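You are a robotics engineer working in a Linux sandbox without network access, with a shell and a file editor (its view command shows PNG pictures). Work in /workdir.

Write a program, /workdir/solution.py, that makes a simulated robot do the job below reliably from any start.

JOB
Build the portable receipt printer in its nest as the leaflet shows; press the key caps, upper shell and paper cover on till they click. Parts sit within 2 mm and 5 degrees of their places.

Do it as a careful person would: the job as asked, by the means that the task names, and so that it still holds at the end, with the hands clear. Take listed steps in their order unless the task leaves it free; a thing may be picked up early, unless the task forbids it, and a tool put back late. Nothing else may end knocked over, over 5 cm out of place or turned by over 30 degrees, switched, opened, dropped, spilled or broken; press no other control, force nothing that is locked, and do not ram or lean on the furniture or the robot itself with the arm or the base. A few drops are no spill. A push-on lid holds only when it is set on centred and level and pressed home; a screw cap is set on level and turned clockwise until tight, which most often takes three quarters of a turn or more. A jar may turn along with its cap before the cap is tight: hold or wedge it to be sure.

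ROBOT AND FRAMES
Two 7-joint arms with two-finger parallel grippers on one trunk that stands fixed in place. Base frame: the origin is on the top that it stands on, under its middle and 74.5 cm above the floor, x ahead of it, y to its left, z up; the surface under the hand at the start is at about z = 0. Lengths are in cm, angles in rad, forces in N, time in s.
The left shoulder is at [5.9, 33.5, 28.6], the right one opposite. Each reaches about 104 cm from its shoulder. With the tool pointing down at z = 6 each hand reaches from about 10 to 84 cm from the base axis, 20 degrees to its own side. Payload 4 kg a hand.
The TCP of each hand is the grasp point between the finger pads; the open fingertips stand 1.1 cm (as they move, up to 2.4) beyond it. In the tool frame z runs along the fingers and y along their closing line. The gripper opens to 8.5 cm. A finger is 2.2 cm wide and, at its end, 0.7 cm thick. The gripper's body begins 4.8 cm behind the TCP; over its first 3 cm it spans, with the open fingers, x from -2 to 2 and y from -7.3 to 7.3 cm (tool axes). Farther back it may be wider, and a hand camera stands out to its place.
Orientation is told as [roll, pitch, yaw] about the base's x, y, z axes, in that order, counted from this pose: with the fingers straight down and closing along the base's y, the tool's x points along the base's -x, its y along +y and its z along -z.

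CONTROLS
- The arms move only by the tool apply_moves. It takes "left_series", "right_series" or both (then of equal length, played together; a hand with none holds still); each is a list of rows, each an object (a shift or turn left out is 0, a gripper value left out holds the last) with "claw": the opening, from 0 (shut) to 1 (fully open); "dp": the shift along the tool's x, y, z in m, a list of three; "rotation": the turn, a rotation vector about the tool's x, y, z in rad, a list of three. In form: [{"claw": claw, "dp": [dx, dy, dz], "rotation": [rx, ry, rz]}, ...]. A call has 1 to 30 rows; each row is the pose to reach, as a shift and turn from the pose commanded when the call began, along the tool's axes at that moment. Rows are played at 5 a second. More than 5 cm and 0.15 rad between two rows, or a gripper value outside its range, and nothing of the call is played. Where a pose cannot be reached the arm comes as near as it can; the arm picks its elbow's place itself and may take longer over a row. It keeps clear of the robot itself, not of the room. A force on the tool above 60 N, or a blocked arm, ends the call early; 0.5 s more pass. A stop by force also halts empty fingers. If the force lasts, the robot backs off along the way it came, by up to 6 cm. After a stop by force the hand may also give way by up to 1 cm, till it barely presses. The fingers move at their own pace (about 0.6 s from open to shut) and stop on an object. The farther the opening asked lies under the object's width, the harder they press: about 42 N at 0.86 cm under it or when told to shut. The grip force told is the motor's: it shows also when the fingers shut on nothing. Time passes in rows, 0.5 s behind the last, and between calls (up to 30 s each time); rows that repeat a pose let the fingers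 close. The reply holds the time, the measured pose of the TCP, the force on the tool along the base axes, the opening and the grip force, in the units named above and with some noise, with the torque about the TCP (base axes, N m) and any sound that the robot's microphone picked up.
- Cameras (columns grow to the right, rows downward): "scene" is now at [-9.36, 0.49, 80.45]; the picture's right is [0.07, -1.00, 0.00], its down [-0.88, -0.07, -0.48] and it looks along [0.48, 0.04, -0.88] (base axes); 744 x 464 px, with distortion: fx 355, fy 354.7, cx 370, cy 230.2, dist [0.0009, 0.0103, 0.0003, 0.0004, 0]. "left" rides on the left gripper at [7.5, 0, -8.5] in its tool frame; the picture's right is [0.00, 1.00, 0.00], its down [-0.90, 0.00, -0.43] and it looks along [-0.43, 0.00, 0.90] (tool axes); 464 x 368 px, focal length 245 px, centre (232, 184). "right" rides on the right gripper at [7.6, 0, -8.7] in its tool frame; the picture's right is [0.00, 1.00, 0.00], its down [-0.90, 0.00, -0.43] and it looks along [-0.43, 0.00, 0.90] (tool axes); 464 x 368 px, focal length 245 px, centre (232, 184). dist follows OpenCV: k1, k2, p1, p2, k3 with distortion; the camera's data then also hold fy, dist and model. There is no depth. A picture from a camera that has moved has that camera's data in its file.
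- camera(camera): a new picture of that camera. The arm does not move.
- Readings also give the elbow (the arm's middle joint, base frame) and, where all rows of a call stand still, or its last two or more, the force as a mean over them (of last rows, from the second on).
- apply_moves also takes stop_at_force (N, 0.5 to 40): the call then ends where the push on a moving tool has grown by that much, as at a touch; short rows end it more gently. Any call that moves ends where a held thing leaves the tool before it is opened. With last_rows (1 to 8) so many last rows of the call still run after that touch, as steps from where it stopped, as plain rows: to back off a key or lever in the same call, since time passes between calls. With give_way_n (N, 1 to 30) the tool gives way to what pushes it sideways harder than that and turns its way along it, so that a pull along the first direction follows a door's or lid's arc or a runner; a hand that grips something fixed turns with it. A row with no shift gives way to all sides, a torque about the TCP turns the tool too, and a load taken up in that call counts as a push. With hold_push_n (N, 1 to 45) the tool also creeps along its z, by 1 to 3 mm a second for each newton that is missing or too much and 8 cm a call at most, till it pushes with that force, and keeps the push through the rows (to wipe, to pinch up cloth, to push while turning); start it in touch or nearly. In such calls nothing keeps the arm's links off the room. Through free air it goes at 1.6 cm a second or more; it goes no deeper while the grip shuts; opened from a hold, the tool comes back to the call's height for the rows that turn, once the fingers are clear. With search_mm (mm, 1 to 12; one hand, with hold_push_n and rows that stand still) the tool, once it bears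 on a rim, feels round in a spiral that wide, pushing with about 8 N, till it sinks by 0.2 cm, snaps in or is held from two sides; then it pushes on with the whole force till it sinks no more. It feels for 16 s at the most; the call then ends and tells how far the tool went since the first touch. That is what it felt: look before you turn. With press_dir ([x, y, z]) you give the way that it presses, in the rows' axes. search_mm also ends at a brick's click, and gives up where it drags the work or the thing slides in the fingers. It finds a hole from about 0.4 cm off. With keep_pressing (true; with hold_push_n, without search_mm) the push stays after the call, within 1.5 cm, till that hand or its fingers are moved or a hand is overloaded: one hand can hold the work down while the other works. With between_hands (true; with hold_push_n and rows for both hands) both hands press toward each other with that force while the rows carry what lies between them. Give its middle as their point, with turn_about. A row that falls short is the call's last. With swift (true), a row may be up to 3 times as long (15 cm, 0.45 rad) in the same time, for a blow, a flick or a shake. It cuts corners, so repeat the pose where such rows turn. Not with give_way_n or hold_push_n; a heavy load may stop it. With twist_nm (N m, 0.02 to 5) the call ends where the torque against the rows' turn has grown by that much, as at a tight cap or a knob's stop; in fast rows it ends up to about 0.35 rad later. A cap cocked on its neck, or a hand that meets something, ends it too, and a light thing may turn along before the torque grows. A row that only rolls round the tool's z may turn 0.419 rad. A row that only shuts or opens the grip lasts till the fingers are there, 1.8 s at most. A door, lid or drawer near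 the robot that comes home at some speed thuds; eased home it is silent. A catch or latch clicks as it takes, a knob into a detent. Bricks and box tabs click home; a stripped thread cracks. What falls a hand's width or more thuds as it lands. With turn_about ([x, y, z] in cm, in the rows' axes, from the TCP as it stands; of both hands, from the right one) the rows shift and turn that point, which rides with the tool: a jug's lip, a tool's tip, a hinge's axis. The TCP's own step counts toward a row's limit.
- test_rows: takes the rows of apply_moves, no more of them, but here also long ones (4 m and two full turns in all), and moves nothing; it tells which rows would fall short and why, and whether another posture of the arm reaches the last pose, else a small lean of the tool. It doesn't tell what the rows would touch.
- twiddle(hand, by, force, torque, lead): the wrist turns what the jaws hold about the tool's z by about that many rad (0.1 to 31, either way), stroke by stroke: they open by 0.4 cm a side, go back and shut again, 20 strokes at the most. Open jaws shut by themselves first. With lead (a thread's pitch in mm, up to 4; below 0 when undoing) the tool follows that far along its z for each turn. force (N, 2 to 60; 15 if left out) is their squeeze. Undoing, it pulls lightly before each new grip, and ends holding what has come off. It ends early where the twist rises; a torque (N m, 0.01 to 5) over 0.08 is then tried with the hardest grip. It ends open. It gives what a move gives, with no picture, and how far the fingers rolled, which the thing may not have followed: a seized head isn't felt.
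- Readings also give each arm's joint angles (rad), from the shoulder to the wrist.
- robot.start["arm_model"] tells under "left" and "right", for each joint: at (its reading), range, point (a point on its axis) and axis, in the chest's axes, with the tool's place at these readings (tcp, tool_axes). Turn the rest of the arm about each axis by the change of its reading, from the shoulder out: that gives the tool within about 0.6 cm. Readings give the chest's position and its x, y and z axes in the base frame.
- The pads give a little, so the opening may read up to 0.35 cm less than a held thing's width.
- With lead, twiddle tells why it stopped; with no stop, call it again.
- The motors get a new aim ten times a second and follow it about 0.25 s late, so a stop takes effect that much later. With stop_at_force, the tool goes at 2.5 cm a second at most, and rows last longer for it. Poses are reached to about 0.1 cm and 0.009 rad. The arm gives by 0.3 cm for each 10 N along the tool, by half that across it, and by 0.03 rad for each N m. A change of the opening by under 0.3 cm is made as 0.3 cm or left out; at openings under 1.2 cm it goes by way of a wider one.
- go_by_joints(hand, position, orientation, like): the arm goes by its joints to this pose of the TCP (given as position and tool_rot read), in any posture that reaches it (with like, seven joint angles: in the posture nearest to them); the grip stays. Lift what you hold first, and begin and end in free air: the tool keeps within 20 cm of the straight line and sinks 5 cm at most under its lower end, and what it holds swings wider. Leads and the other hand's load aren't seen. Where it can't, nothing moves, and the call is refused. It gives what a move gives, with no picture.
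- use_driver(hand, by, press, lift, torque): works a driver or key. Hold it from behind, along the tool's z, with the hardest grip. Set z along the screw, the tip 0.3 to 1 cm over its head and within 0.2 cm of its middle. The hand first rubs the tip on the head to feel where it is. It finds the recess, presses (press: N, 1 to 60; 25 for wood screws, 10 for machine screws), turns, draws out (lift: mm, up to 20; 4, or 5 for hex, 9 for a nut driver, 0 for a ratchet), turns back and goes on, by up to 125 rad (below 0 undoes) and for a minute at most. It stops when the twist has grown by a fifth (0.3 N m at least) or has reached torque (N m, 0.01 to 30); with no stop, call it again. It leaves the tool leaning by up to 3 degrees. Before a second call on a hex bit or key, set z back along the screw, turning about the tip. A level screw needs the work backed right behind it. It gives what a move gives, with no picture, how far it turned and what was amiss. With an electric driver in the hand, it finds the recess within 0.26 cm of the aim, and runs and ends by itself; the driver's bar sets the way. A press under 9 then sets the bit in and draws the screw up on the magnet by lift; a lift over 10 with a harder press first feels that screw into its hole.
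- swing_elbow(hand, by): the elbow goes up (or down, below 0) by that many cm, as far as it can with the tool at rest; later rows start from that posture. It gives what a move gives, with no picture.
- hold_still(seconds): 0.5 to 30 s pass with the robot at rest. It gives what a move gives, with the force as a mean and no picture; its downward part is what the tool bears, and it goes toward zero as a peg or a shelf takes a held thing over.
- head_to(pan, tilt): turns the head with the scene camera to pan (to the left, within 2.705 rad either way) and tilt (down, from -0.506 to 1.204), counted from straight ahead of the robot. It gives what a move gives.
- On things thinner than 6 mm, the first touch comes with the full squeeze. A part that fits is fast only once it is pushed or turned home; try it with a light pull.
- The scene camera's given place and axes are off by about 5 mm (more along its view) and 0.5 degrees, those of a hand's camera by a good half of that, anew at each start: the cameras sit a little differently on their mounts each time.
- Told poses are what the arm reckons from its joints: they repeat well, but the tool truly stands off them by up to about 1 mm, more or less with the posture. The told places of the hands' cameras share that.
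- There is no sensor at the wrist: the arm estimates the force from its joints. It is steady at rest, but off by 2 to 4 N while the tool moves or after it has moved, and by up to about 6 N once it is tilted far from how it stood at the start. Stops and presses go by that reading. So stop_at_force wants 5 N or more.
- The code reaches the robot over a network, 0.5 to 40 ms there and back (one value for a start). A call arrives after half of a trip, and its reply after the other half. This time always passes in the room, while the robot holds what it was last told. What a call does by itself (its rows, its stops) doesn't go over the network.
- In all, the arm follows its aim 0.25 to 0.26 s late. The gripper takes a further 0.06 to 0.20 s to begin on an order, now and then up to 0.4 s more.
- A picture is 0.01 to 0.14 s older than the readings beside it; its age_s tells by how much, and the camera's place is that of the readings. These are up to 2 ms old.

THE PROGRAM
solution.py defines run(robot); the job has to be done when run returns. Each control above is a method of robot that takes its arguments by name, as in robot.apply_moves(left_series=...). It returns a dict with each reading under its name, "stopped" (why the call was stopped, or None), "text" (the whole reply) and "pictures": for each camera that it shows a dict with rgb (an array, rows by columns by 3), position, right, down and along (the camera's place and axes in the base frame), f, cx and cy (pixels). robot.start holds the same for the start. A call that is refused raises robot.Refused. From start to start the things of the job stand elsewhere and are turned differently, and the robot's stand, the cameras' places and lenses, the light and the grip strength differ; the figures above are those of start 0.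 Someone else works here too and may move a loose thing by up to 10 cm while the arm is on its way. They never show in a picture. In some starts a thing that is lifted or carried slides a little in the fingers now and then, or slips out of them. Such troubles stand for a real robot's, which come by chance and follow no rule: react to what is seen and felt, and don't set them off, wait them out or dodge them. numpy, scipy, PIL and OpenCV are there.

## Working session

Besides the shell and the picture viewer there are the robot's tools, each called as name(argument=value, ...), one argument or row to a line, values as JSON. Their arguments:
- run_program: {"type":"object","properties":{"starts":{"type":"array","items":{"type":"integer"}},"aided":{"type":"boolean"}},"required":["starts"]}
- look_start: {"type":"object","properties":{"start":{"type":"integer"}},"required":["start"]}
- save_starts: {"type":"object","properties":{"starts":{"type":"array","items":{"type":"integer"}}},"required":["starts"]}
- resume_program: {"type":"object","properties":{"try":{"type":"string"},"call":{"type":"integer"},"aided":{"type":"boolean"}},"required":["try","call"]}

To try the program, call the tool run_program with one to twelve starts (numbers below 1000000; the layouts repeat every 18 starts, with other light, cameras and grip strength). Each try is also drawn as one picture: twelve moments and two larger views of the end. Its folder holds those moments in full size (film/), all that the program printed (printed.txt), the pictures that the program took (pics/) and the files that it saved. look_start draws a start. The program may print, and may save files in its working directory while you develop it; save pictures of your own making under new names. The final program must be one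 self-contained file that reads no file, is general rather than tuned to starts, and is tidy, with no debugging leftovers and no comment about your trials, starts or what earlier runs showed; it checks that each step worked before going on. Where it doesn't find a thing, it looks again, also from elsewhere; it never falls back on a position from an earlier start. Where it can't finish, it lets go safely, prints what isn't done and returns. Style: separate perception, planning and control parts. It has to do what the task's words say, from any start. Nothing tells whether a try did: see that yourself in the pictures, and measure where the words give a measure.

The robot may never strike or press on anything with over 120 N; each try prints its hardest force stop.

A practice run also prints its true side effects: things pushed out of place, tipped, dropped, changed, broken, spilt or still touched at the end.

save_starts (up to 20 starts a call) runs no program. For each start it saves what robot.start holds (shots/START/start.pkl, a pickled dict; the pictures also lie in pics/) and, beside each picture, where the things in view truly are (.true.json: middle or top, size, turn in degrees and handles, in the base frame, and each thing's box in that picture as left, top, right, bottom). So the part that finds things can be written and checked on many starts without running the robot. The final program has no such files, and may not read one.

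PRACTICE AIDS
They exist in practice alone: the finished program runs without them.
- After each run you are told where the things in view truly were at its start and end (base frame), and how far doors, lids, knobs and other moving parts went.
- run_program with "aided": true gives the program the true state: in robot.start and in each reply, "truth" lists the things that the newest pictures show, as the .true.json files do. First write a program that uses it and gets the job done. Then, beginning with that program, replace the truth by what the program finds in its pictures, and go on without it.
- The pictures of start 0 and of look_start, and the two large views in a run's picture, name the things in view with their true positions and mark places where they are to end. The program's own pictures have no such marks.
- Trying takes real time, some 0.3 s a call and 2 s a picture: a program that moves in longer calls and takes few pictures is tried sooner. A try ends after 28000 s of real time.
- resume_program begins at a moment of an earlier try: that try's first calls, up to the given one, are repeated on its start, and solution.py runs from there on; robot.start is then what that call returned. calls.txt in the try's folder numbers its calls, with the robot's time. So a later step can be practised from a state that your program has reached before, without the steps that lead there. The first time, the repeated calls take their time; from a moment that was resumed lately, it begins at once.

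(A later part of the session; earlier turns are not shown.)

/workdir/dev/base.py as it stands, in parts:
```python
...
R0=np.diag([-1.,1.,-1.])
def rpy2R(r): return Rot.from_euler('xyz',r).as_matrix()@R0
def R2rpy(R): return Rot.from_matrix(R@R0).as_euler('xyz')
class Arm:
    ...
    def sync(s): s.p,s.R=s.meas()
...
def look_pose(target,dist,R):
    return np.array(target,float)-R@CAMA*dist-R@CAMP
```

run_program(
  starts=[15],
  aided=true,
)

```text
start 15: the program ran to its end; ended at 289 s after 167 calls; force stops 0; side effects: none; picture: runs/005_start15/film.png
truly, at the start (base frame, cm): grey lower shell middle [21.2, 14.3, 1.4], turned -85.0 degrees; blue battery pack middle [34.9, 16.2, 1.0], turned 137.0 degrees; charging jack middle [21.5, 24.6, 0.6], turned -168.0 degrees; yellow-labelled printer module middle [36.8, 25.9, 1.6], turned -148.0 degrees; green control board middle [47.5, 15.3, 1.9], turned -82.0 degrees; display module middle [47.7, 7.2, 0.6], turned 179.0 degrees; white paper roll middle [17.5, 2.2, 1.5], turned -26.0 degrees; green key cap middle [21.8, -28.6, 0.6], turned 96.0 degrees; red key cap middle [15.0, -16.8, 0.6], turned -3.0 degrees; orange upper shell middle [41.7, -10.4, 1.3], turned 96.0 degrees; smoked paper cover middle [46.8, -22.7, 0.6], turned 177.0 degrees; leaflet middle [63.5, 7.7, 13.3], turned -90.0 degrees; roll cradle middle [31.8, -26.0, 0.6], turned -90.0 degrees; yellow parts bin middle [65.8, 53.0, 3.8], turned -90.0 degrees
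truly, at the end (base frame, cm): grey lower shell middle [21.2, 14.3, 1.4], turned -85.0 degrees; blue battery pack middle [34.9, 16.2, 1.0], turned 137.0 degrees; charging jack middle [21.5, 24.6, 0.6], turned -168.0 degrees; yellow-labelled printer module middle [36.8, 25.9, 1.6], turned -148.0 degrees; green control board middle [47.5, 15.3, 1.9], turned -82.0 degrees; display module middle [47.7, 7.2, 0.6], turned 179.0 degrees; white paper roll middle [17.5, 2.2, 1.5], turned -26.0 degrees; green key cap middle [21.8, -28.6, 0.6], turned 96.0 degrees; red key cap middle [15.0, -16.8, 0.6], turned -3.0 degrees; orange upper shell middle [41.7, -10.4, 1.3], turned 96.0 degrees; smoked paper cover middle [46.8, -22.7, 0.6], turned 177.0 degrees; roll cradle middle [31.8, -26.0, 0.6], turned -90.0 degrees; leaflet middle [63.5, 7.7, 13.3], turned -90.0 degrees
293, -0.445, -3.08] [-0.894, 0.99, -0.991, 1.874, 0.541, 1.196, -0.374]
display module 1.57 [47.7  9.2  6.5] [36.12, -39.26, 5.92] [-0.253, 0.07, -1.588] [-0.981, 1.141, -1.344, 2.016, 1.004, 1.304, 0.717]
display module -1.2 [48.4  5.3  6.5] [35.63, -35.57, 7.11] [0.164, -0.539, 1.85] [-0.878, 0.85, -0.731, 1.927, 0.183, 0.969, -1.161]
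white paper roll 0 [22.6  2.2  5.5] [60.25, -33.07, 1.58] [-0.229, 0.161, 3.016] [-0.613, 1.025, -0.826, 1.681, 0.841, 0.614, -0.651]
STOP stopped in row 6 (right hand): the arm was blocked (forearm on something outside); the commanded pose is now the measured one
white paper roll 0 [19.5  2.2  7.4] [59.61, -34.28, 2.55] [-0.234, -0.405, 3.039] [-0.408, 1.257, -0.733, 0.941, 0.412, 1.491, -0.286]
white paper roll 1.57 [17.5  4.2  7.4] [34.16, -12.63, 5.9] [-0.039, -0.34, 2.183] [-0.129, 0.679, -0.635, 2.154, 0.094, 0.449, -1.449]
white paper roll 3.14 [15.5  2.2  7.4] [33.86, -14.53, 5.71] [-0.142, -0.229, -2.944] [-0.154, 0.799, -0.843, 2.023, 0.518, 0.771, -0.799]
white paper roll -1.2 [18.2  0.3  7.4] [35.98, -12.77, 5.88] [0.079, -0.319, 1.384] [0.045, 0.576, -0.368, 2.246, -0.436, 0.279, -1.679]
red key cap 0 [ 20.1 -16.8   5.5] [34.33, -14.63, 13.31] [-0.093, -0.314, 2.625] [-0.054, 0.471, -0.483, 2.026, -0.126, 0.813, -0.836]
red key cap 0 [ 17.  -16.8   6.5] [36.85, -16.04, 11.93] [-0.145, -0.948, 2.712] [-0.25, 0.972, -0.508, 1.59, -0.234, 1.374, -0.583]
red key cap 1.57 [ 15.  -14.8   6.5] [37.19, -18.38, 10.39] [-0.749, -0.061, -1.974] [-0.349, 1.07, -0.922, 1.574, 0.262, 1.382, 0.543]
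red key cap 3.14 [ 13.  -16.8   6.5] [39.45, -17.31, 9.23] [0.103, 0.55, -0.494] [-0.572, 1.258, -1.386, 1.758, 0.717, 1.248, 1.658]
red key cap -1.2 [ 15.7 -18.7   6.5] [38.63, -14.92, 11.23] [0.752, -0.485, 1.166] [-0.124, 0.829, -0.19, 1.74, -0.546, 1.232, -1.468]
green key cap 0 [ 26.9 -28.6   5.5] [35.89, -2.32, 19.08] [-0.098, -0.313, 2.632] [-0.182, 0.901, -1.389, 1.724, 0.63, 1.148, -1.831]
green key cap 0 [ 23.8 -28.6   6.5] [38.49, -3.73, 17.62] [-0.152, -0.946, 2.723] [-0.297, 1.368, -1.447, 1.412, 0.391, 1.414, -1.464]
green key cap 1.57 [ 21.8 -26.6   6.5] [38.78, -6.08, 16.06] [-0.752, -0.063, -1.977] [-0.171, 1.517, -1.772, 1.346, 0.792, 1.756, -0.199]
green key cap 3.14 [ 19.8 -28.6   6.5] [41.06, -5.08, 14.92] [0.101, 0.55, -0.49] [-0.209, 1.597, -1.981, 1.55, 1.103, 1.702, 1.157]
green key cap -1.2 [ 22.5 -30.5   6.5] [40.26, -2.58, 16.93] [0.75, -0.485, 1.17] [-0.286, 1.018, -0.995, 1.576, -0.052, 1.079, -2.243]
```

```bash
cd /workdir; cut -c1-170 runs/005_start15/printed.txt | head -45
```

```text
grey lower shell 0 [26.3 14.3  7.4] [26.22, 14.32, 7.4] [-0.001, 0.44, -0.002] [-0.162, 0.913, -1.045, 2.039, 0.543, 0.984, 1.95]
grey lower shell 0 [21.7 14.3  9.3] [21.72, 14.29, 9.27] [0.003, -0.196, -0.002] [0.483, 0.356, -0.749, 2.525, 1.026, 0.501, 0.998]
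grey lower shell -1.57 [21.2 13.8  9.3] [21.76, 14.11, 9.31] [0.005, -0.194, -0.112] [0.127, 0.824, -1.497, 2.525, 1.274, 1.093, 0.696]
grey lower shell -3.14 [20.7 14.3  9.3] [21.75, 13.99, 9.47] [0.007, -0.194, -0.224] [0.103, 0.81, -1.504, 2.536, 1.286, 1.066, 0.812]
grey lower shell 1.2 [21.4 14.8  9.3] [21.08, 13.66, 9.46] [-0.011, -0.201, -2.166] [0.15, 0.36, -0.62, 2.454, 0.016, 0.374, -1.724]
blue battery pack 0 [40.  16.2  5.5] [13.64, 14.98, 11.54] [-0.012, 0.045, 2.913] [0.232, 0.316, -1.199, 2.529, 0.648, 0.588, -1.745]
blue battery pack 0 [36.9 16.2  6.9] [16.94, 14.27, 11.61] [-0.012, -0.599, 2.925] [-0.063, 0.929, -1.189, 2.096, 0.433, 1.115, -1.192]
blue battery pack -1.57 [34.9 14.2  6.9] [19.18, 15.76, 10.78] [0.401, -0.194, 1.269] [0.017, 1.192, -1.55, 2.121, 0.817, 1.464, -0.195]
blue battery pack -3.14 [32.9 16.2  6.9] [20.59, 13.39, 10.05] [0.012, 0.197, -0.222] [0.024, 1.485, -1.944, 2.267, 1.084, 1.7, 0.99]
blue battery pack 1.2 [35.6 18.1  6.9] [17.63, 12.18, 11.06] [-0.391, -0.319, -2.064] [-0.042, 0.66, -0.918, 2.213, 0.134, 0.791, -1.958]
charging jack 0 [26.6 24.6  5.5] [23.79, 4.08, 6.26] [-0.01, 0.04, 2.918] [0.436, 0.688, -0.869, 2.185, 0.946, 0.693, -1.763]
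charging jack 0 [23.5 24.6  6.5] [26.97, 3.38, 5.94] [-0.005, -0.597, 2.918] [0.18, 1.143, -1.023, 1.618, 0.501, 1.281, -1.08]
charging jack -1.57 [21.5 22.6  6.5] [29.18, 4.89, 5.22] [0.405, -0.197, 1.267] [0.206, 1.297, -1.323, 1.644, 0.923, 1.55, 0.108]
charging jack -3.14 [19.5 24.6  6.5] [30.51, 2.56, 4.42] [0.01, 0.197, -0.22] [0.098, 1.475, -1.627, 1.838, 1.267, 1.581, 1.421]
charging jack 1.2 [22.2 26.5  6.5] [27.71, 1.35, 5.41] [-0.389, -0.319, -2.063] [0.213, 0.934, -0.756, 1.768, 0.225, 0.92, -1.997]
yellow-labelled printer module 0 [41.9 25.9  5.6] [9.81, 5.95, 12.27] [-0.004, 0.044, 2.916] [0.698, 0.408, -0.988, 2.306, 0.618, 0.698, -1.916]
yellow-labelled printer module 0 [38.8 25.9  7.5] [13.25, 5.1, 12.74] [-0.01, -0.597, 2.922] [0.222, 0.92, -1.147, 1.957, 0.339, 1.082, -1.295]
yellow-labelled printer module -1.57 [36.8 23.9  7.5] [15.5, 6.63, 11.95] [0.405, -0.194, 1.266] [0.29, 1.169, -1.499, 1.936, 0.768, 1.44, -0.262]
yellow-labelled printer module -3.14 [34.8 25.9  7.5] [16.82, 4.27, 11.18] [0.012, 0.196, -0.22] [0.284, 1.412, -1.857, 2.098, 1.122, 1.623, 0.916]
yellow-labelled printer module 1.2 [37.5 27.8  7.5] [13.99, 3.09, 12.22] [-0.393, -0.318, -2.062] [0.281, 0.651, -0.857, 2.093, 0.012, 0.771, -2.094]
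green control board 0 [52.6 15.3  5.9] [2.56, 18.4, 16.74] [-0.012, 0.042, 2.917] [-0.295, 0.209, -2.241, 2.505, 0.283, 0.808, -1.932]
green control board 0 [49.5 15.3  7.8] [6.12, 17.56, 17.22] [-0.009, -0.599, 2.92] [-0.124, 0.764, -1.485, 2.337, 0.248, 1.007, -1.368]
green control board -1.57 [47.5 13.3  7.8] [8.3, 19.09, 16.44] [0.403, -0.192, 1.265] [0.14, 1.107, -1.834, 2.316, 0.611, 1.372, -0.572]
green control board 1.2 [48.2 17.2  7.8] [6.84, 15.54, 16.65] [-0.393, -0.314, -2.067] [-0.271, 0.384, -1.295, 2.433, -0.126, 0.799, -1.957]
nest 0 [37.1  1.   6.5] [17.26, 26.15, 14.44] [-0.007, -0.113, 2.914] [-0.892, 0.449, -1.747, 2.532, 0.506, 0.864, -1.035]
nest 0 [32.5  1.   8.4] [22.03, 25.05, 13.6] [-0.012, -0.754, 2.925] [-0.365, 0.955, -1.131, 2.014, 0.426, 1.403, -0.873]
nest -1.57 [32.   0.5  8.4] [22.57, 25.42, 13.39] [0.564, -0.178, 1.243] [-0.311, 1.241, -1.604, 2.103, 0.728, 1.669, 0.082]
nest -3.14 [31.5  1.   8.4] [22.86, 24.88, 13.12] [0.009, 0.353, -0.218] [-0.419, 1.431, -1.965, 2.253, 0.85, 1.737, 1.395]
nest 1.2 [32.2  1.5  8.4] [22.23, 24.58, 13.47] [-0.557, -0.356, -2.009] [-0.22, 0.583, -0.574, 2.112, 0.047, 1.131, -1.433]
orange upper shell 0 [ 46.8 -10.4   7.3] [46.74, -10.38, 7.32] [-0.004, 0.44, -0.002] [-0.058, 1.187, -1.066, 1.274, 0.658, 1.494, 2.19]
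orange upper shell 0 [ 42.2 -10.4   9.2] [43.27, -10.43, 8.71] [0.002, -0.047, -0.002] [-0.082, 0.85, -1.04, 1.873, 0.951, 0.969, 1.737]
orange upper shell 1.57 [41.7 -9.9  9.2] [43.3, -10.41, 8.75] [0.012, -0.047, 0.086] [-0.101, 0.86, -1.065, 1.878, 0.965, 0.967, 1.817]
orange upper shell 3.14 [ 41.2 -10.4   9.2] [43.31, -10.4, 8.75] [0.012, -0.047, 0.084] [-0.101, 0.86, -1.063, 1.878, 0.965, 0.969, 1.817]
orange upper shell -1.2 [ 41.9 -10.9   9.2] [42.34, -10.57, 8.93] [-0.053, -0.342, -2.782] [0.108, 0.883, -0.67, 1.511, 0.372, 1.234, -0.497]
smoked paper cover 0 [ 51.9 -22.7   5.5] [37.74, -14.85, 11.44] [-0.148, 0.061, -1.604] [-0.342, 0.906, -1.281, 1.934, 0.813, 1.1, 0.264]
smoked paper cover 0 [ 48.8 -22.7   6.5] [37.76, -14.84, 11.41] [-0.15, 0.061, -1.606] [-0.342, 0.909, -1.281, 1.93, 0.812, 1.101, 0.265]
smoked paper cover 1.57 [ 46.8 -20.7   6.5] [37.76, -14.84, 11.41] [-0.15, 0.061, -1.606] [-0.342, 0.908, -1.281, 1.932, 0.812, 1.101, 0.265]
smoked paper cover -1.2 [ 47.5 -24.6   6.5] [37.3, -11.11, 12.63] [0.052, -0.499, 1.878] [-0.293, 0.628, -0.728, 2.012, -0.157, 0.679, -1.464]
display module 0 [52.8  7.2  5.5] [31.05, -37.11, 6.82] [-0.267, 0.167, 3.025] [-1.234, 0.627, -0.946, 2.529, 0.991, 0.23, -0.653]
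display module 0 [49.7  7.2  6.5] [34.29, -37.29, 6.98] [-0.293, -0.445, -3.08] [-0.894, 0.99, -0.991, 1.874, 0.541, 1.196, -0.374]
display module 1.57 [47.7  9.2  6.5] [36.12, -39.26, 5.92] [-0.253, 0.07, -1.588] [-0.981, 1.141, -1.344, 2.016, 1.004, 1.304, 0.717]
display module -1.2 [48.4  5.3  6.5] [35.63, -35.57, 7.11] [0.164, -0.539, 1.85] [-0.878, 0.85, -0.731, 1.927, 0.183, 0.969, -1.161]
white paper roll 0 [22.6  2.2  5.5] [60.25, -33.07, 1.58] [-0.229, 0.161, 3.016] [-0.613, 1.025, -0.826, 1.681, 0.841, 0.614, -0.651]
STOP stopped in row 6 (right hand): the arm was blocked (forearm on something outside); the commanded pose is now the measured one
white paper roll 0 [19.5  2.2  7.4] [59.61, -34.28, 2.55] [-0.234, -0.405, 3.039] [-0.408, 1.257, -0.733, 0.941, 0.412, 1.491, -0.286]
```

```bash
cd /workdir; python3 -c "
import pickle
from PIL import Image
v=pickle.load(open('runs/005_start15/views.pkl','rb'))
print([(i,x['name'][:6]) for i,x in enumerate(v)][::5])
W=Image.new('RGB',(928*2,736))
for k,i in enumerate([0,29]):
    W.paste(Image.fromarray(v[i]['pic']['rgb']).resize((928,736),Image.LANCZOS),(k*928,0))
W.save('/tmp/m0.png')
"; ls -la --time-style=full-iso runs/005_start15 | head; head -5 runs/005_start15/calls.txt | cut -c1-300
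```

```text
[(0, 'grey l'), (5, 'blue b'), (10, 'chargi'), (15, 'yellow'), (20, 'green '), (25, 'nest'), (30, 'orange'), (35, 'smoked'), (40, 'displa'), (45, 'white '), (50, 'red ke'), (55, 'green ')]
total 29960
drwxr-xr-x 4 agent agent     4096 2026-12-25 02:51:11.559754655 +0000 .
drwxr-xr-x 6 agent agent     4096 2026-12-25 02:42:51.575777109 +0000 ..
-rw-r--r-- 1 agent agent     3557 1970-01-01 00:00:00.000000000 +0000 calls.txt
drwxr-xr-x 2 agent agent     4096 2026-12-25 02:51:11.527754657 +0000 film
-rw-r--r-- 1 agent agent  1416920 1970-01-01 00:00:00.000000000 +0000 film.png
drwxr-xr-x 2 agent agent     4096 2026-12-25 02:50:43.079399889 +0000 pics
-rw-r--r-- 1 agent agent     7833 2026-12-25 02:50:43.083755934 +0000 printed.txt
-rw-r--r-- 1 agent agent     3372 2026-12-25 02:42:51.584026869 +0000 solution.py
-rw-r--r-- 1 agent agent 29226129 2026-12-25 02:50:43.119755933 +0000 views.pkl
1 4.7 s apply_moves
2 5.4 s apply_moves
3 8.1 s apply_moves
4 8.1 s camera
5 10.4 s apply_moves
```

View /tmp/m0.png

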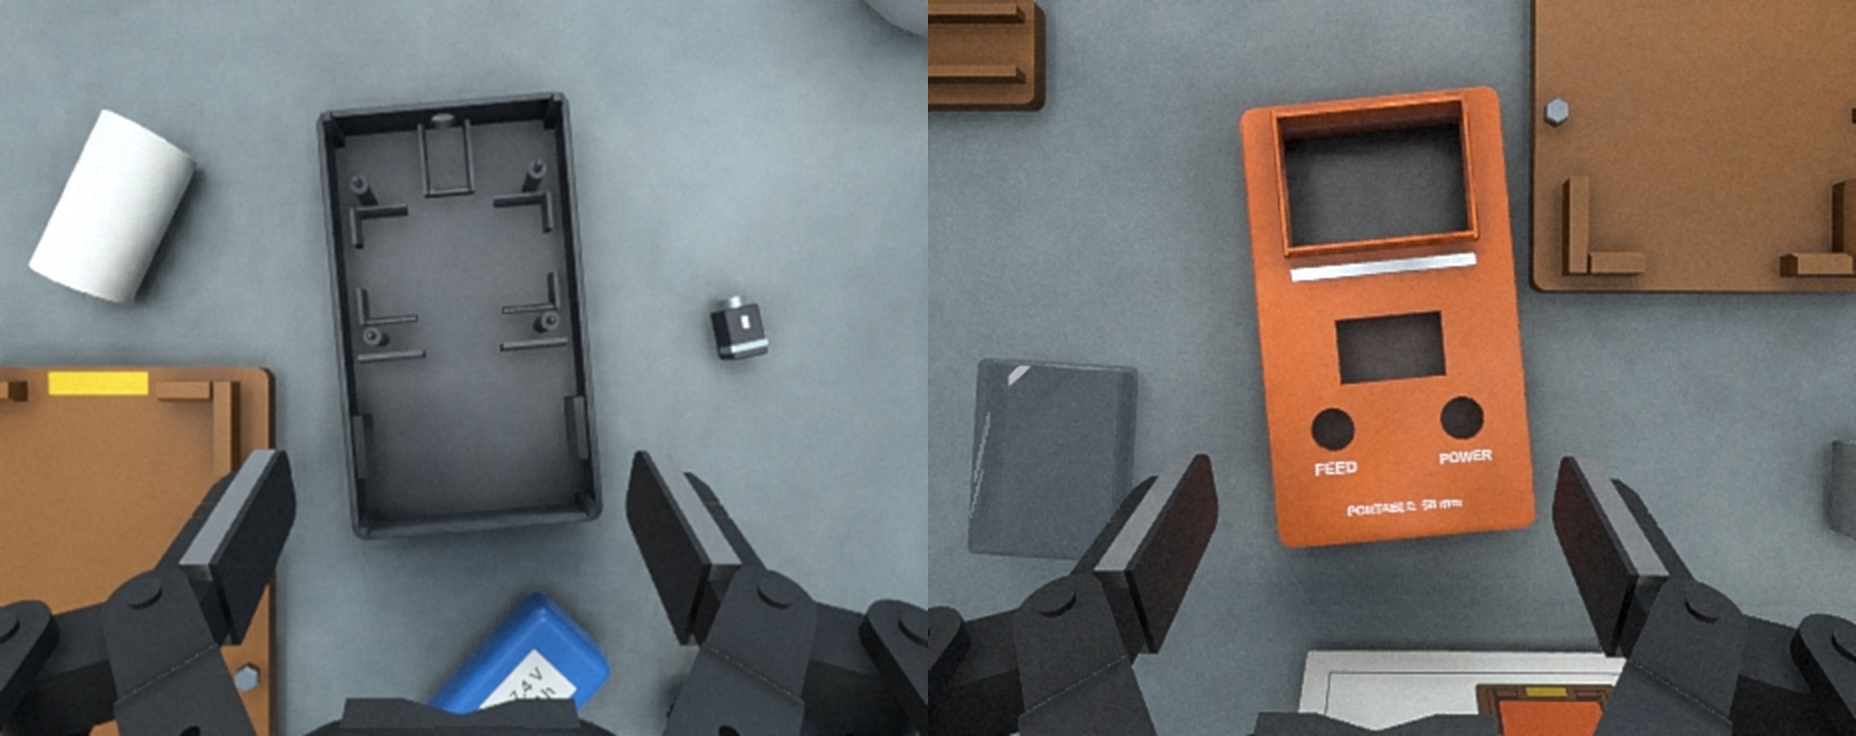

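```bash
cd /workdir; cat > dev/kin0.py <<'EOF'
def skew(a):
    return np.array([[0,-a[2],a[1]],[a[2],0,-a[0]],[-a[1],a[0],0.]])
class Chain:
    def __init__(s,start,side):
        m=start['arm_model'][side]
        C=np.array(start['chest axes']).T; c=np.array(start['chest position'])
        s.at=np.array(m['at']); s.lim=np.array(m['range'])
        s.pt=np.array(m['point'])@C.T+c; ax=np.array(m['axis'])@C.T; s.ax=ax/np.linalg.norm(ax,axis=1)[:,None]
        s.tcp=C@np.array(m['tcp'])+c; s.Rt=Rot.from_matrix(C@np.array(m['tool_axes']).T).as_matrix()
        s.K=[skew(a) for a in s.ax]
    def fk(s,q):
        q=np.atleast_2d(q); n=len(q)
        R=np.broadcast_to(np.eye(3),(n,3,3)); t=np.zeros((n,3)); P=[];A=[]
        for i in range(7):
            P.append(R@s.pt[i]+t); A.append(R@s.ax[i])
            d=(q[:,i]-s.at[i])[:,None,None]; K=s.K[i]
            Ri=np.eye(3)+np.sin(d)*K+(1-np.cos(d))*(K@K)
            R=R@Ri; t=P[-1]-R@s.pt[i]
        return R@s.tcp+t, R@s.Rt, np.stack(P,1), np.stack(A,1)
    def ik(s,p,R,q,it=40,margin=0.08):
        q=np.array(np.atleast_2d(q),float)
        for _ in range(it):
            x,Rx,P,A=s.fk(q)
            e=np.concatenate([(p-x)/30,Rot.from_matrix(R@Rx.transpose(0,2,1)).as_rotvec()],1)
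            J=np.concatenate([np.cross(A,x[:,None]-P)/30,A],2).transpose(0,2,1)
            dq=(J.transpose(0,2,1)@np.linalg.solve(J@J.transpose(0,2,1)+1e-3*np.eye(6),e[...,None]))[...,0]
            dq*=np.minimum(1,0.5/np.maximum(1e-9,np.abs(dq).max(1)))[:,None]
            q=np.clip(q+dq,s.lim[:,0]+margin,s.lim[:,1]-margin)
        return q,np.linalg.norm(e,axis=1)<2e-3
EOF
cat dev/base.py dev/kin0.py > solution.py; cat >> solution.py <<'EOF'
def short(r):
    return '\n'.join(l for l in r['text'].splitlines() if not l.startswith(('chest','head','left_mom','right_','left_elb','left_open','left_grip')))
def run(robot):
    L=Arm(robot,'left'); ch=Chain(robot.start,'left')
    t=time.time()
    def T(name,f):
        t=time.time()
        try:
            r=f(); print('==',name,round(time.time()-t,2),[k for k in r if not k.startswith(('left','right','chest','head'))]); print(short(r)); return r
        except robot.Refused as e: print('==',name,'REFUSED',e)
    T('test ok',lambda:robot.test_rows(left_series=[{'dp':[0,0,0.2],'rotation':[0,0,0]}]))
    T('test bad',lambda:robot.test_rows(left_series=[{'dp':[0.1,0,0.2]},{'dp':[0.28,0.1,0.25],'rotation':[0,0,0]}]))
    T('test turn',lambda:robot.test_rows(left_series=[{'rotation':[0,0,1.5]},{'rotation':[0,0,3.0]},{'rotation':[0,0,4.5]}]))
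    T('test turn',lambda:robot.test_rows(left_series=[{'rotation':[0,0,-1.5]},{'rotation':[0,0,-3.0]},{'rotation':[0,0,-4.5]}]))
    for p,y in (([30,15,15],3.0),([30,15,15],-2.0),([35,-15,15],1.0),([25,50,15],0.3),([40,30,25],0)):
        R=rpy2R([0,0,y]); q0=np.array(L.last['left_joint angles'])
        rng=np.random.default_rng(0)
        seeds=np.array([0,0.5,0,1.8,0,0.9,0])+rng.uniform(-1,1,(40,7))*np.array([1.5,.3,.3,.3,.3,.3,3])
        t=time.time(); q,ok=ch.ik(np.array(p,float),R,seeds); q=q[ok]; q=q[np.argmin(np.abs(q[:,2])+np.abs(q[:,4]))]
        print('IK',q.round(3),time.time()-t)
        r=T('gbj',lambda:robot.go_by_joints(hand='left',position=p,orientation=[0,0,y],like=list(q)))
        if r:
            L.last=r; L.sync(); x,Rx,_,_=ch.fk(r['left_joint angles']); print('fk',x.round(2),R2rpy(Rx[0]).round(3))
    T('short',lambda:robot.apply_moves(left_series=[{'dp':[0.03*(i+1),0,0]} for i in range(10)]))
    T('hold',lambda:robot.hold_still(seconds=0.5))
    T('cam',lambda:robot.camera(camera='left'))
    T('head',lambda:robot.head_to(pan=0.5,tilt=1.0))
EOF
```

```text
(no output)
```

run_program(
  starts=[15],
)

```text
start 15: the program ran to its end; ended at 39 s after 13 calls; force stops 0; side effects: none; picture: runs/006_start15/film.png
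truly, at the start (base frame, cm): grey lower shell middle [21.2, 14.3, 1.4], turned -85.0 degrees; blue battery pack middle [34.9, 16.2, 1.0], turned 137.0 degrees; charging jack middle [21.5, 24.6, 0.6], turned -168.0 degrees; yellow-labelled printer module middle [36.8, 25.9, 1.6], turned -148.0 degrees; green control board middle [47.5, 15.3, 1.9], turned -82.0 degrees; display module middle [47.7, 7.2, 0.6], turned 179.0 degrees; white paper roll middle [17.5, 2.2, 1.5], turned -26.0 degrees; green key cap middle [21.8, -28.6, 0.6], turned 96.0 degrees; red key cap middle [15.0, -16.8, 0.6], turned -3.0 degrees; orange upper shell middle [41.7, -10.4, 1.3], turned 96.0 degrees; smoked paper cover middle [46.8, -22.7, 0.6], turned 177.0 degrees; leaflet middle [63.5, 7.7, 13.3], turned -90.0 degrees; roll cradle middle [31.8, -26.0, 0.6], turned -90.0 degrees; yellow parts bin middle [65.8, 53.0, 3.8], turned -90.0 degrees
truly, at the end (base frame, cm): grey lower shell middle [21.2, 14.3, 1.4], turned -85.0 degrees; blue battery pack middle [34.9, 16.2, 1.0], turned 137.0 degrees; charging jack middle [21.5, 24.6, 0.6], turned -168.0 degrees; yellow-labelled printer module middle [36.8, 25.9, 1.6], turned -148.0 degrees; green control board middle [47.5, 15.3, 1.9], turned -82.0 degrees; display module middle [47.7, 7.2, 0.6], turned 179.0 degrees; white paper roll middle [17.5, 2.2, 1.5], turned -26.0 degrees; green key cap middle [21.8, -28.6, 0.6], turned 96.0 degrees; red key cap middle [15.0, -16.8, 0.6], turned -3.0 degrees; orange upper shell middle [41.7, -10.4, 1.3], turned 96.0 degrees; smoked paper cover middle [46.8, -22.7, 0.6], turned 177.0 degrees; roll cradle middle [31.8, -26.0, 0.6], turned -90.0 degrees; leaflet middle [63.5, 7.7, 13.3], turned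 -90.0 degrees; board rest middle [47.5, 15.3, 0.7], turned -82.0 degrees
es']
clock: 9.1
left_position: [30.02, 15.03, 14.96]
left_tool_rot: [-0.004, 0.0, 2.997]
left_wrist_force: [1.1, 1.2, 0.6]
left_joint angles: [0.649, 0.225, 0.009, 2.199, 0.003, 0.719, -0.497]
fk [[30.06 15.06 14.97]] [-4.000e-03  1.000e-03  2.996e+00]
IK [ 0.628  0.224 -0.014  2.199  0.005  0.718 -1.787] 0.025475740432739258
== gbj 6.06 ['stopped', 'text', 'clock', 'pictures']
clock: 13.5
left_position: [30.0, 15.01, 14.96]
left_tool_rot: [0.002, 0.002, -2.002]
left_wrist_force: [0.5, 0.3, -0.3]
left_joint angles: [0.644, 0.223, 0.003, 2.201, 0.002, 0.717, -1.784]
fk [[30.   15.03 14.99]] [ 1.e-03  2.e-03 -2.e+00]
IK [ 1.021  0.728 -0.009  1.307  0.007  1.107  1.112] 0.02598714828491211
== gbj REFUSED it found no way there; nothing moved
IK [-0.746  0.134 -0.013  2.323  0.003  0.685 -2.711] 0.025186538696289062
== gbj 5.79 ['stopped', 'text', 'clock', 'pictures']
clock: 17.7
left_position: [25.0, 50.03, 14.97]
left_tool_rot: [0.0, -0.002, 0.298]
left_wrist_force: [0.5, -0.1, -0.2]
left_joint angles: [-0.71, 0.133, 0.03, 2.325, -0.009, 0.682, -2.695]
fk [[25.   50.04 14.97]] [-0.001 -0.002  0.3  ]
IK [-0.3    0.173 -0.447  1.884  0.084  1.103  2.962] 0.027701616287231445
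== gbj 21.16 ['stopped', 'text', 'clock', 'pictures']
clock: 34.6
left_position: [40.03, 30.0, 24.97]
left_tool_rot: [0.0, -0.002, 0.0]
left_wrist_force: [-0.2, 1.1, 0.6]
left_joint angles: [-0.323, 0.176, -0.473, 1.885, 0.089, 1.101, 2.957]
fk [[39.98 30.05 24.94]] [-0.001 -0.     0.001]
== short 4.63 ['stopped', 'text', 'clock', 'pictures']
clock: 36.9
left_position: [18.22, 29.97, 24.96]
left_tool_rot: [0.0, -0.002, 0.0]
left_wrist_force: [1.3, 0.9, 0.8]
left_joint angles: [0.178, -0.412, -0.031, 2.347, -0.012, 1.204, 2.939]
left hand out of reach, approached as far as the arm can: row 8 (row 8: the arm would meet the robot's body; short by 2.3 cm and 0.0 rad)
left joints allow a turn about the tool's z of: [0.349, -0.873]
== hold 1.2 ['stopped', 'text', 'clock', 'pictures']
clock: 37.9
left_position: [18.27, 29.96, 24.97]
left_tool_rot: [0.0, 0.0, 0.0]
left_wrist_force: [1.2, 0.9, 0.7]
left_mean force: [1.23, 0.91, 0.74]
left_joint angles: [0.176, -0.408, -0.031, 2.346, -0.012, 1.204, 2.941]
== cam 0.85 ['stopped', 'text', 'taken', 'pictures']
taken
== head 1.66 ['stopped', 'text', 'clock', 'pictures']
clock: 39.2
left_position: [18.27, 29.96, 24.97]
left_tool_rot: [0.0, 0.0, 0.0]
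left_wrist_force: [1.2, 0.9, 0.7]
left_joint angles: [0.176, -0.408, -0.031, 2.346, -0.012, 1.204, 2.941]
```

```bash
cd /workdir; cat runs/006_start15/printed.txt | cut -c1-400 | head -75
```

```text
== test ok 0.39 ['stopped', 'text', 'every row is in reach', 'pictures']
every row is in reach
== test bad 0.62 ['stopped', 'text', 'pictures']
left hand would fall short: row 2 (row 2: joint 4 at its end (1 is at the shoulder); short by 10.5 cm and 0.0 rad; no clear posture reaches the last pose from here; it does with the tool turned by [-0.367, 0.367, 0.0] rad about the base axes)
== test turn 1.07 ['stopped', 'text', 'pictures']
left hand would fall short: row 1, 2, 3 (row 1: joint 6, 7 at its end (1 is at the shoulder); short by 0.1 cm and 0.262 rad; another posture of the arm reaches the last pose)
== test turn 0.41 ['stopped', 'text', 'every row is in reach', 'pictures']
every row is in reach
IK [ 0.655  0.223  0.018  2.2   -0.006  0.718 -0.491] 0.03133583068847656
== gbj 14.21 ['stopped', 'text', 'clock', 'pictures']
clock: 9.1
left_position: [30.02, 15.03, 14.96]
left_tool_rot: [-0.004, 0.0, 2.997]
left_wrist_force: [1.1, 1.2, 0.6]
left_joint angles: [0.649, 0.225, 0.009, 2.199, 0.003, 0.719, -0.497]
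fk [[30.06 15.06 14.97]] [-4.000e-03  1.000e-03  2.996e+00]
IK [ 0.628  0.224 -0.014  2.199  0.005  0.718 -1.787] 0.025475740432739258
== gbj 6.06 ['stopped', 'text', 'clock', 'pictures']
clock: 13.5
left_position: [30.0, 15.01, 14.96]
left_tool_rot: [0.002, 0.002, -2.002]
left_wrist_force: [0.5, 0.3, -0.3]
left_joint angles: [0.644, 0.223, 0.003, 2.201, 0.002, 0.717, -1.784]
fk [[30.   15.03 14.99]] [ 1.e-03  2.e-03 -2.e+00]
IK [ 1.021  0.728 -0.009  1.307  0.007  1.107  1.112] 0.02598714828491211
== gbj REFUSED it found no way there; nothing moved
IK [-0.746  0.134 -0.013  2.323  0.003  0.685 -2.711] 0.025186538696289062
== gbj 5.79 ['stopped', 'text', 'clock', 'pictures']
clock: 17.7
left_position: [25.0, 50.03, 14.97]
left_tool_rot: [0.0, -0.002, 0.298]
left_wrist_force: [0.5, -0.1, -0.2]
left_joint angles: [-0.71, 0.133, 0.03, 2.325, -0.009, 0.682, -2.695]
fk [[25.   50.04 14.97]] [-0.001 -0.002  0.3  ]
IK [-0.3    0.173 -0.447  1.884  0.084  1.103  2.962] 0.027701616287231445
== gbj 21.16 ['stopped', 'text', 'clock', 'pictures']
clock: 34.6
left_position: [40.03, 30.0, 24.97]
left_tool_rot: [0.0, -0.002, 0.0]
left_wrist_force: [-0.2, 1.1, 0.6]
left_joint angles: [-0.323, 0.176, -0.473, 1.885, 0.089, 1.101, 2.957]
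fk [[39.98 30.05 24.94]] [-0.001 -0.     0.001]
== short 4.63 ['stopped', 'text', 'clock', 'pictures']
clock: 36.9
left_position: [18.22, 29.97, 24.96]
left_tool_rot: [0.0, -0.002, 0.0]
left_wrist_force: [1.3, 0.9, 0.8]
left_joint angles: [0.178, -0.412, -0.031, 2.347, -0.012, 1.204, 2.939]
left hand out of reach, approached as far as the arm can: row 8 (row 8: the arm would meet the robot's body; short by 2.3 cm and 0.0 rad)
left joints allow a turn about the tool's z of: [0.349, -0.873]
== hold 1.2 ['stopped', 'text', 'clock', 'pictures']
clock: 37.9
left_position: [18.27, 29.96, 24.97]
left_tool_rot: [0.0, 0.0, 0.0]
left_wrist_force: [1.2, 0.9, 0.7]
left_mean force: [1.23, 0.91, 0.74]
left_joint angles: [0.176, -0.408, -0.031, 2.346, -0.012, 1.204, 2.941]
== cam 0.85 ['stopped', 'text', 'taken', 'pictures']
taken
== head 1.66 ['stopped', 'text', 'clock', 'pictures']
clock: 39.2
left_position: [18.27, 29.96, 24.97]
left_tool_rot: [0.0, 0.0, 0.0]
left_wrist_force: [1.2, 0.9, 0.7]
left_joint angles: [0.176, -0.408, -0.031, 2.346, -0.012, 1.204, 2.941]
```

```bash
cd /workdir; cat > dev/mot0.py <<'EOF'
def wrap(a): return (a+np.pi)%(2*np.pi)-np.pi
def Rz(a): return Rot.from_euler('z',a).as_matrix()
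def toolR(yaw,pitch=0.): return Rz(yaw)@rpy2R([0,pitch,0])
class Hand:
    def __init__(s,robot,side):
        s.r=robot; s.side=side; s.last=robot.start; s.ch=Chain(robot.start,side); s.sg=1 if side=='left' else -1
        s.base=s.ch.pt[0][:2]; s.sync(); s.claw=1.0
    def meas(s): return np.array(s.last[s.side+'_position'],float), rpy2R(s.last[s.side+'_tool_rot'])
    def sync(s): s.p,s.R=s.meas()
    @property
    def q(s): return np.array(s.last[s.side+'_joint angles'])
    def polar(s,p,R):
        w=p-R[:,2]*31; d=w[:2]-s.base
        return np.arctan2(d[1],d[0]),np.hypot(*d),w[2]
    def posture(s,p,R):
        az,r,z=s.polar(p,R); rpy=R2rpy(R); rel=(rpy[2]-az)%(2*np.pi)
        j7=s.sg*(np.pi-rel)
        q,ok=s.ch.ik(p,R,[[-s.sg*az,0.5,0,1.7,0,0.9,j7]],it=25)
        return q[0] if ok[0] and abs(q[0][2])<0.8 else None
    def play(s,poses,claw=None,**kw):
        while poses:
            part,poses=poses[:30],poses[30:]
            rows=[{'dp':[float(x) for x in s.R.T@(p-s.p)/100],'rotation':[float(x) for x in Rot.from_matrix(s.R.T@R).as_rotvec()]} for p,R in part]
            if claw is not None:
                s.claw=claw
                for r in rows: r['claw']=float(claw)
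            s.last=s.r.apply_moves(**{s.side+'_series':rows},**kw)
            if s.last['stopped'] or 'out of reach' in s.last['text']:
                print('  STOP',s.last['stopped'],[l for l in s.last['text'].splitlines() if 'reach' in l]); s.sync(); return False
            s.p,s.R=part[-1]
        return True
    def line(s,p,R=None,step=4.,hold=0,claw=None,**kw):
        R=s.R if R is None else R; p=np.array(p,float); rv=Rot.from_matrix(s.R.T@R).as_rotvec()
        n=max(1,int(np.ceil(max(np.linalg.norm(p-s.p)/step,np.linalg.norm(rv)/0.14))))
        ps=[(s.p+(p-s.p)*t,s.R@Rot.from_rotvec(rv*t).as_matrix()) for t in np.arange(1,n+1)/n]
        return s.play(ps+[ps[-1]]*hold,claw,**kw)
    def travel(s,p,R,zsafe=8.,hold=1,claw=None):
        p=np.array(p,float)
        a0,r0,_=s.polar(s.p,s.R); a1,r1,_=s.polar(p,R); e0=R2rpy(s.R); e1=R2rpy(R)
        g=np.pi-s.sg*s.q[6]; rel0=g+wrap(e0[2]-a0-g); rel1=(e1[2]-a1)%(2*np.pi)
        t=np.linspace(0,1,400); az=a0+(a1-a0)*t; r=r0+(r1-r0)*t
        Rs=Rot.from_euler('xyz',np.stack([e0[0]+(e1[0]-e0[0])*t,e0[1]+(e1[1]-e0[1])*t,az+rel0+(rel1-rel0)*t],1)).as_matrix()@R0
        P=np.zeros((400,3)); P[:,:2]=s.base+r[:,None]*np.stack([np.cos(az),np.sin(az)],1)+Rs[:,:2,2]*31
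        P[:,2]=np.maximum(s.p[2]+(p[2]-s.p[2])*t,zsafe)
        up=np.linspace(s.p,P[0],40); dn=np.linspace(P[-1],p,40)
        P=np.concatenate([up,P,dn]); Rs=np.concatenate([[Rs[0]]*40,Rs,[Rs[-1]]*40])
        d=np.maximum(np.linalg.norm(np.diff(P,axis=0),axis=1)/4.5,Rot.from_matrix(Rs[:-1].transpose(0,2,1)@Rs[1:]).magnitude()/0.13)
        c=np.concatenate([[0],np.cumsum(d)]); n=max(1,int(np.ceil(c[-1])))
        idx=np.minimum(np.searchsorted(c,np.arange(1,n+1)/n*c[-1]-1e-9),len(P)-1); idx[-1]=len(P)-1
        ps=[(P[i],Rs[i]) for i in idx]; ps+=[ps[-1]]*hold
        ok=True
        for i in range(0,len(ps),22):
            ok=s.play(ps[i:i+22],claw)
            if not ok: break
        return ok
    def pic(s):
        r=s.r.camera(camera=s.side); pic=dict(r['pictures'][s.side]); pic['tp'],pic['tR']=s.meas(); pic['side']=s.side
        pic['opening']=s.last[s.side+'_opening']; pic['q']=s.q; pic['truth']=r.get('truth')
        return pic
    def park(s):
        a=s.sg*1.0
        return s.travel([s.base[0]+30*np.cos(a),s.base[1]+30*np.sin(a),22],toolR(a+np.pi*0.9),15)
EOF
cat dev/base.py dev/kin0.py dev/mot0.py > solution.py; cat >> solution.py <<'EOF'
import pickle
def run(robot):
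    T={t['name']:t for t in robot.start['truth']}
    H={s:Hand(robot,s) for s in ('left','right')}
    out=[]
    T['nest']={'centre':[32,6,0.5],'yaw':-90,'size':[12,18,1]}
    plan=[('left',['grey lower shell','green control board','charging jack','red key cap','nest','yellow-labelled printer module']),
          ('right',['orange upper shell','smoked paper cover','display module','white paper roll'])]
    H['right'].park()
    for side,names in plan:
        a=H[side]
        for n in names:
            c=np.array(T[n]['centre']); big=max(T[n]['size'])>10; y0=np.radians(T[n]['yaw'])
            az=np.arctan2(c[1]-a.base[1],c[0]-a.base[0])
            views=[]
            for k in range(4):
                y=y0+k*np.pi/2
                for pt in (-0.35,-0.25,-0.1,0.0,0.1):
                    R=toolR(y,pt); p=look_pose(c,16 if big else 12.5,R)+R@np.array([-0.9,0,-0.43])*(2.5)
                    if p[2]<5: p=p-R@CAMA*(5-p[2])/-(R@CAMA)[2]
                    w=p-R[:,2]*31
                    if a.posture(p,R) is not None and w[0]<56 and np.hypot(*w[:2])>16: views.append(((y-az)%(2*np.pi),p,R,pt)); break
            for k in range(4):
                y=y0+k*np.pi/2; R=toolR(y,0.44); p=look_pose(c,18 if big else 15,R)+R@np.array([-0.9,0,-0.43])*(2.5)
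                p[2]=max(p[2],5.5); w=p-R[:,2]*31
                if a.posture(p,R) is not None and w[0]<56 and np.hypot(*w[:2])>18 and sum(v[3]>0.4 for v in views)<1: views.append(((y-az)%(2*np.pi),p,R,0.44))
            views.sort(key=lambda v:v[0])
            if abs(np.pi-a.sg*a.q[6]-views[0][0])>abs(np.pi-a.sg*a.q[6]-views[-1][0]): views=views[::-1]
            for _,p,R,pt in views:
                ok=a.travel(p,R,6)
                pic=a.pic(); pic['name']=n; pic['T']=T[n]
                print(len(out),n,pt,round(_,2),ok,(pic['tp']-p).round(2),a.q,a.last['clock'])
                out.append(pic)
        if side=='left': a.park()
    pickle.dump(out,open('views.pkl','wb'))
EOF
```

```text
(no output)
```

run_program(
  starts=[17],
  aided=true,
)

```text
start 17: the program ran to its end; ended at 156 s after 97 calls; force stops 0; side effects: none; picture: runs/007_start17/film.png
truly, at the start (base frame, cm): grey lower shell middle [27.2, 24.6, 1.4], turned -87.0 degrees; blue battery pack middle [24.4, 40.6, 1.0], turned -83.0 degrees; charging jack middle [46.1, 10.9, 0.6], turned 137.0 degrees; yellow-labelled printer module middle [12.8, 2.7, 1.6], turned 179.0 degrees; green control board middle [43.9, 25.2, 1.9], turned -95.0 degrees; display module middle [41.0, -34.4, 0.6], turned 5.0 degrees; white paper roll middle [27.2, -30.4, 1.5], turned 102.0 degrees; green key cap middle [25.8, -21.4, 0.6], turned 60.0 degrees; red key cap middle [43.8, 4.8, 0.6], turned 116.0 degrees; orange upper shell middle [23.4, -6.8, 1.3], turned 93.0 degrees; smoked paper cover middle [43.9, -21.0, 0.6], turned 25.0 degrees; board rest middle [43.9, 25.2, 0.7], turned -95.0 degrees; roll cradle middle [31.8, -21.0, 0.6], turned -90.0 degrees; leaflet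 middle [62.7, 6.0, 13.3], turned -90.0 degrees
truly, at the end (base frame, cm): grey lower shell middle [27.2, 24.6, 1.4], turned -87.0 degrees; blue battery pack middle [24.4, 40.6, 1.0], turned -83.0 degrees; charging jack middle [46.1, 10.9, 0.6], turned 137.0 degrees; yellow-labelled printer module middle [12.8, 2.7, 1.6], turned 179.0 degrees; green control board middle [43.9, 25.2, 1.9], turned -95.0 degrees; display module middle [41.0, -34.4, 0.6], turned 5.0 degrees; white paper roll middle [27.2, -30.4, 1.5], turned 102.0 degrees; green key cap middle [25.8, -21.4, 0.6], turned 60.0 degrees; red key cap middle [43.8, 4.8, 0.6], turned 116.0 degrees; orange upper shell middle [23.4, -6.8, 1.3], turned 93.0 degrees; smoked paper cover middle [43.9, -21.0, 0.6], turned 25.0 degrees; roll cradle middle [31.8, -21.0, 0.6], turned -90.0 degrees; black parts bin middle [65.8, -44.0, 3.8], turned -90.0 degrees
st 0.44 5.52 True [ 0.04  0.   -0.01] [ 1.614  1.04   1.052  1.573 -0.538  1.299 -2.049] 79.3
25 yellow-labelled printer module 0.44 6.04 True [-0.01  0.01 -0.01] [ 1.833  0.871  0.648  1.695 -0.374  1.175 -2.595] 81.7
26 yellow-labelled printer module -0.35 4.47 True [-0.03  0.03 -0.01] [ 0.962  0.552 -0.208  2.206 -0.393  0.579 -0.784] 85.3
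27 yellow-labelled printer module 0.0 1.33 True [-0.03  0.02 -0.03] [ 0.696  0.637 -0.712  2.227  0.82   0.557  1.119] 91.6
28 orange upper shell -0.25 0.64 True [ 0.03  0.05 -0.04] [ 0.625  0.382 -0.26   2.393 -0.374  0.211 -2.016] 103.0
29 orange upper shell 0.44 0.64 True [ 0.06  0.02 -0.01] [ 1.368  0.723  0.234  1.73   0.044  1.105 -2.709] 105.0
30 orange upper shell -0.35 2.21 True [ 0.05 -0.03 -0.04] [ 0.379  0.621 -0.543  2.028  0.072  0.808 -0.873] 108.6
31 orange upper shell -0.35 3.78 True [ 0.07  0.06 -0.01] [ 0.63   0.717 -0.747  1.962  0.646  1.094 -0.141] 112.0
32 orange upper shell -0.25 5.35 True [0.03 0.01 0.01] [ 0.419  0.648 -1.051  2.328  1.232  0.855  0.801] 115.4
33 smoked paper cover -0.35 4.84 True [-0.   -0.05 -0.06] [ 0.042  0.757 -0.67   2.007  1.086  0.93   0.555] 118.3
34 smoked paper cover -0.35 3.27 True [ 0.02 -0.05 -0.02] [ 0.007  0.812 -0.504  1.737  0.414  1.072 -0.279] 121.7
35 smoked paper cover 0.44 1.7 True [ 0.06 -0.03 -0.02] [ 1.     0.7    0.337  1.97   0.347  0.651 -2.152] 125.2
36 smoked paper cover -0.35 1.7 True [ 0.05 -0.05  0.05] [-0.145  0.7   -0.379  1.946 -0.162  0.635 -1.161] 127.5
37 smoked paper cover -0.35 0.13 True [ 0.04 -0.04  0.03] [ 0.152  0.559 -0.157  2.262 -0.93  -0.031 -2.044] 130.9
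38 display module -0.35 0.13 True [-0.03  0.    0.02] [-0.36   0.543 -0.368  2.405 -0.803 -0.185 -2.162] 132.6
39 display module -0.35 1.7 True [ 0.06 -0.02 -0.05] [-0.634  0.679 -0.531  2.101 -0.028  0.527 -1.271] 135.9
40 display module 0.44 1.7 True [ 0.04 -0.    0.01] [ 0.641  0.642  0.232  2.101  0.478  0.621 -2.349] 138.1
41 display module -0.35 3.27 True [ 0.01 -0.06  0.02] [-0.433  0.782 -0.621  1.899  0.494  1.007 -0.391] 141.7
42 display module -0.35 4.84 True [-0.01 -0.   -0.03] [-0.38   0.756 -0.803  2.154  1.178  0.96   0.386] 145.1
43 white paper roll -0.35 3.23 True [ 0.05  0.01 -0.09] [-0.386  0.625 -0.712  2.332  0.536  0.759 -0.56 ] 148.5
44 white paper roll 0.44 1.66 True [ 0.02 -0.03 -0.04] [ 1.115  0.557  0.318  2.438  0.438  0.463 -2.608] 152.1
45 white paper roll 0.0 0.09 True [-0.03 -0.05 -0.03] [ 0.309  0.442  0.234  2.461 -0.394  0.267 -2.646] 155.5
```

```bash
cd /workdir; cut -c1-48 runs/007_start17/printed.txt | head -28; cat > dev/sheet.py <<'EOF'
import pickle,sys,numpy as np,cv2
from PIL import Image,ImageDraw
def proj(pic,X):
    d=np.array(X,float)-pic['position']; z=d@pic['along']
    return np.stack([pic['cx']+pic['f']*(d@pic['right'])/z,pic['cy']+pic['f']*(d@pic['down'])/z],-1),z
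def sheet(v,idx,half,size,cols,out='/tmp/m0.png',gamma=1.0):
    W=Image.new('RGB',(size*cols,size*((len(idx)+cols-1)//cols)))
    for k,i in enumerate(idx):
        p=v[i]; (u,w),z=proj(p,p['T']['centre']); h=half*p['f']/z
        im=(255*(p['rgb']/255.)**gamma).astype(np.uint8)
        im=Image.fromarray(im).crop((int(u-h),int(w-h),int(u+h),int(w+h))).resize((size,size),Image.BICUBIC)
        ImageDraw.Draw(im).text((4,4),str(i),fill=(255,255,0))
        W.paste(im,((k%cols)*size,(k//cols)*size))
    W.save(out)
if __name__=='__main__':
    v=pickle.load(open(sys.argv[1],'rb')); sheet(v,eval(sys.argv[2]),float(sys.argv[3]),int(sys.argv[4]),int(sys.argv[5]),gamma=float(sys.argv[6]) if len(sys.argv)>6 else 1)
EOF
python3 dev/sheet.py runs/007_start17/views.pkl "[0,1,2,3]" 9 700 2 0.6
```

```text
0 grey lower shell 0.0 0.43 True [-0.03  0.04  0
1 grey lower shell -0.35 2.0 True [-0.01 -0.04  
2 grey lower shell -0.35 3.57 True [ 0.06 -0.   
3 grey lower shell 0.1 5.14 True [-0.01 -0.03  0
4 grey lower shell 0.44 5.14 True [-0.03 -0.02  
5 green control board 0.44 4.83 True [0.1  0.04 
6 green control board -0.35 4.83 True [ 0.01 -0.
7 green control board -0.35 3.26 True [0.03 0.02
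8 green control board -0.35 1.69 True [ 0.07 -0.
9 green control board -0.35 0.12 True [ 0.   -0.
10 charging jack -0.35 1.32 True [-0.   -0.03  0
11 charging jack -0.35 2.89 True [ 0.02 -0.03 -0
12 charging jack 0.44 2.89 True [ 0.02  0.01 -0.
13 charging jack -0.35 4.47 True [-0.01  0.01  0
14 charging jack -0.35 6.04 True [ 0.03  0.03 -0
15 red key cap -0.35 5.81 True [ 0.02 -0.03  0.0
16 red key cap -0.35 4.24 True [ 0.08 -0.02 -0.0
17 red key cap 0.44 2.67 True [ 0.    0.04 -0.01
18 red key cap -0.35 2.67 True [-0.   -0.03  0.0
19 red key cap -0.35 1.09 True [ 0.02  0.01 -0.0
20 nest -0.35 0.8 True [-0.05  0.   -0.04] [1.16
21 nest -0.35 2.38 True [ 0.03 -0.02  0.01] [1.1
22 nest -0.35 3.95 True [-0.02 -0.01 -0.03] [ 0.
23 nest -0.35 5.52 True [ 0.02  0.04 -0.03] [ 1.
24 nest 0.44 5.52 True [ 0.04  0.   -0.01] [ 1.6
25 yellow-labelled printer module 0.44 6.04 True
26 yellow-labelled printer module -0.35 4.47 Tru
27 yellow-labelled printer module 0.0 1.33 True 
```

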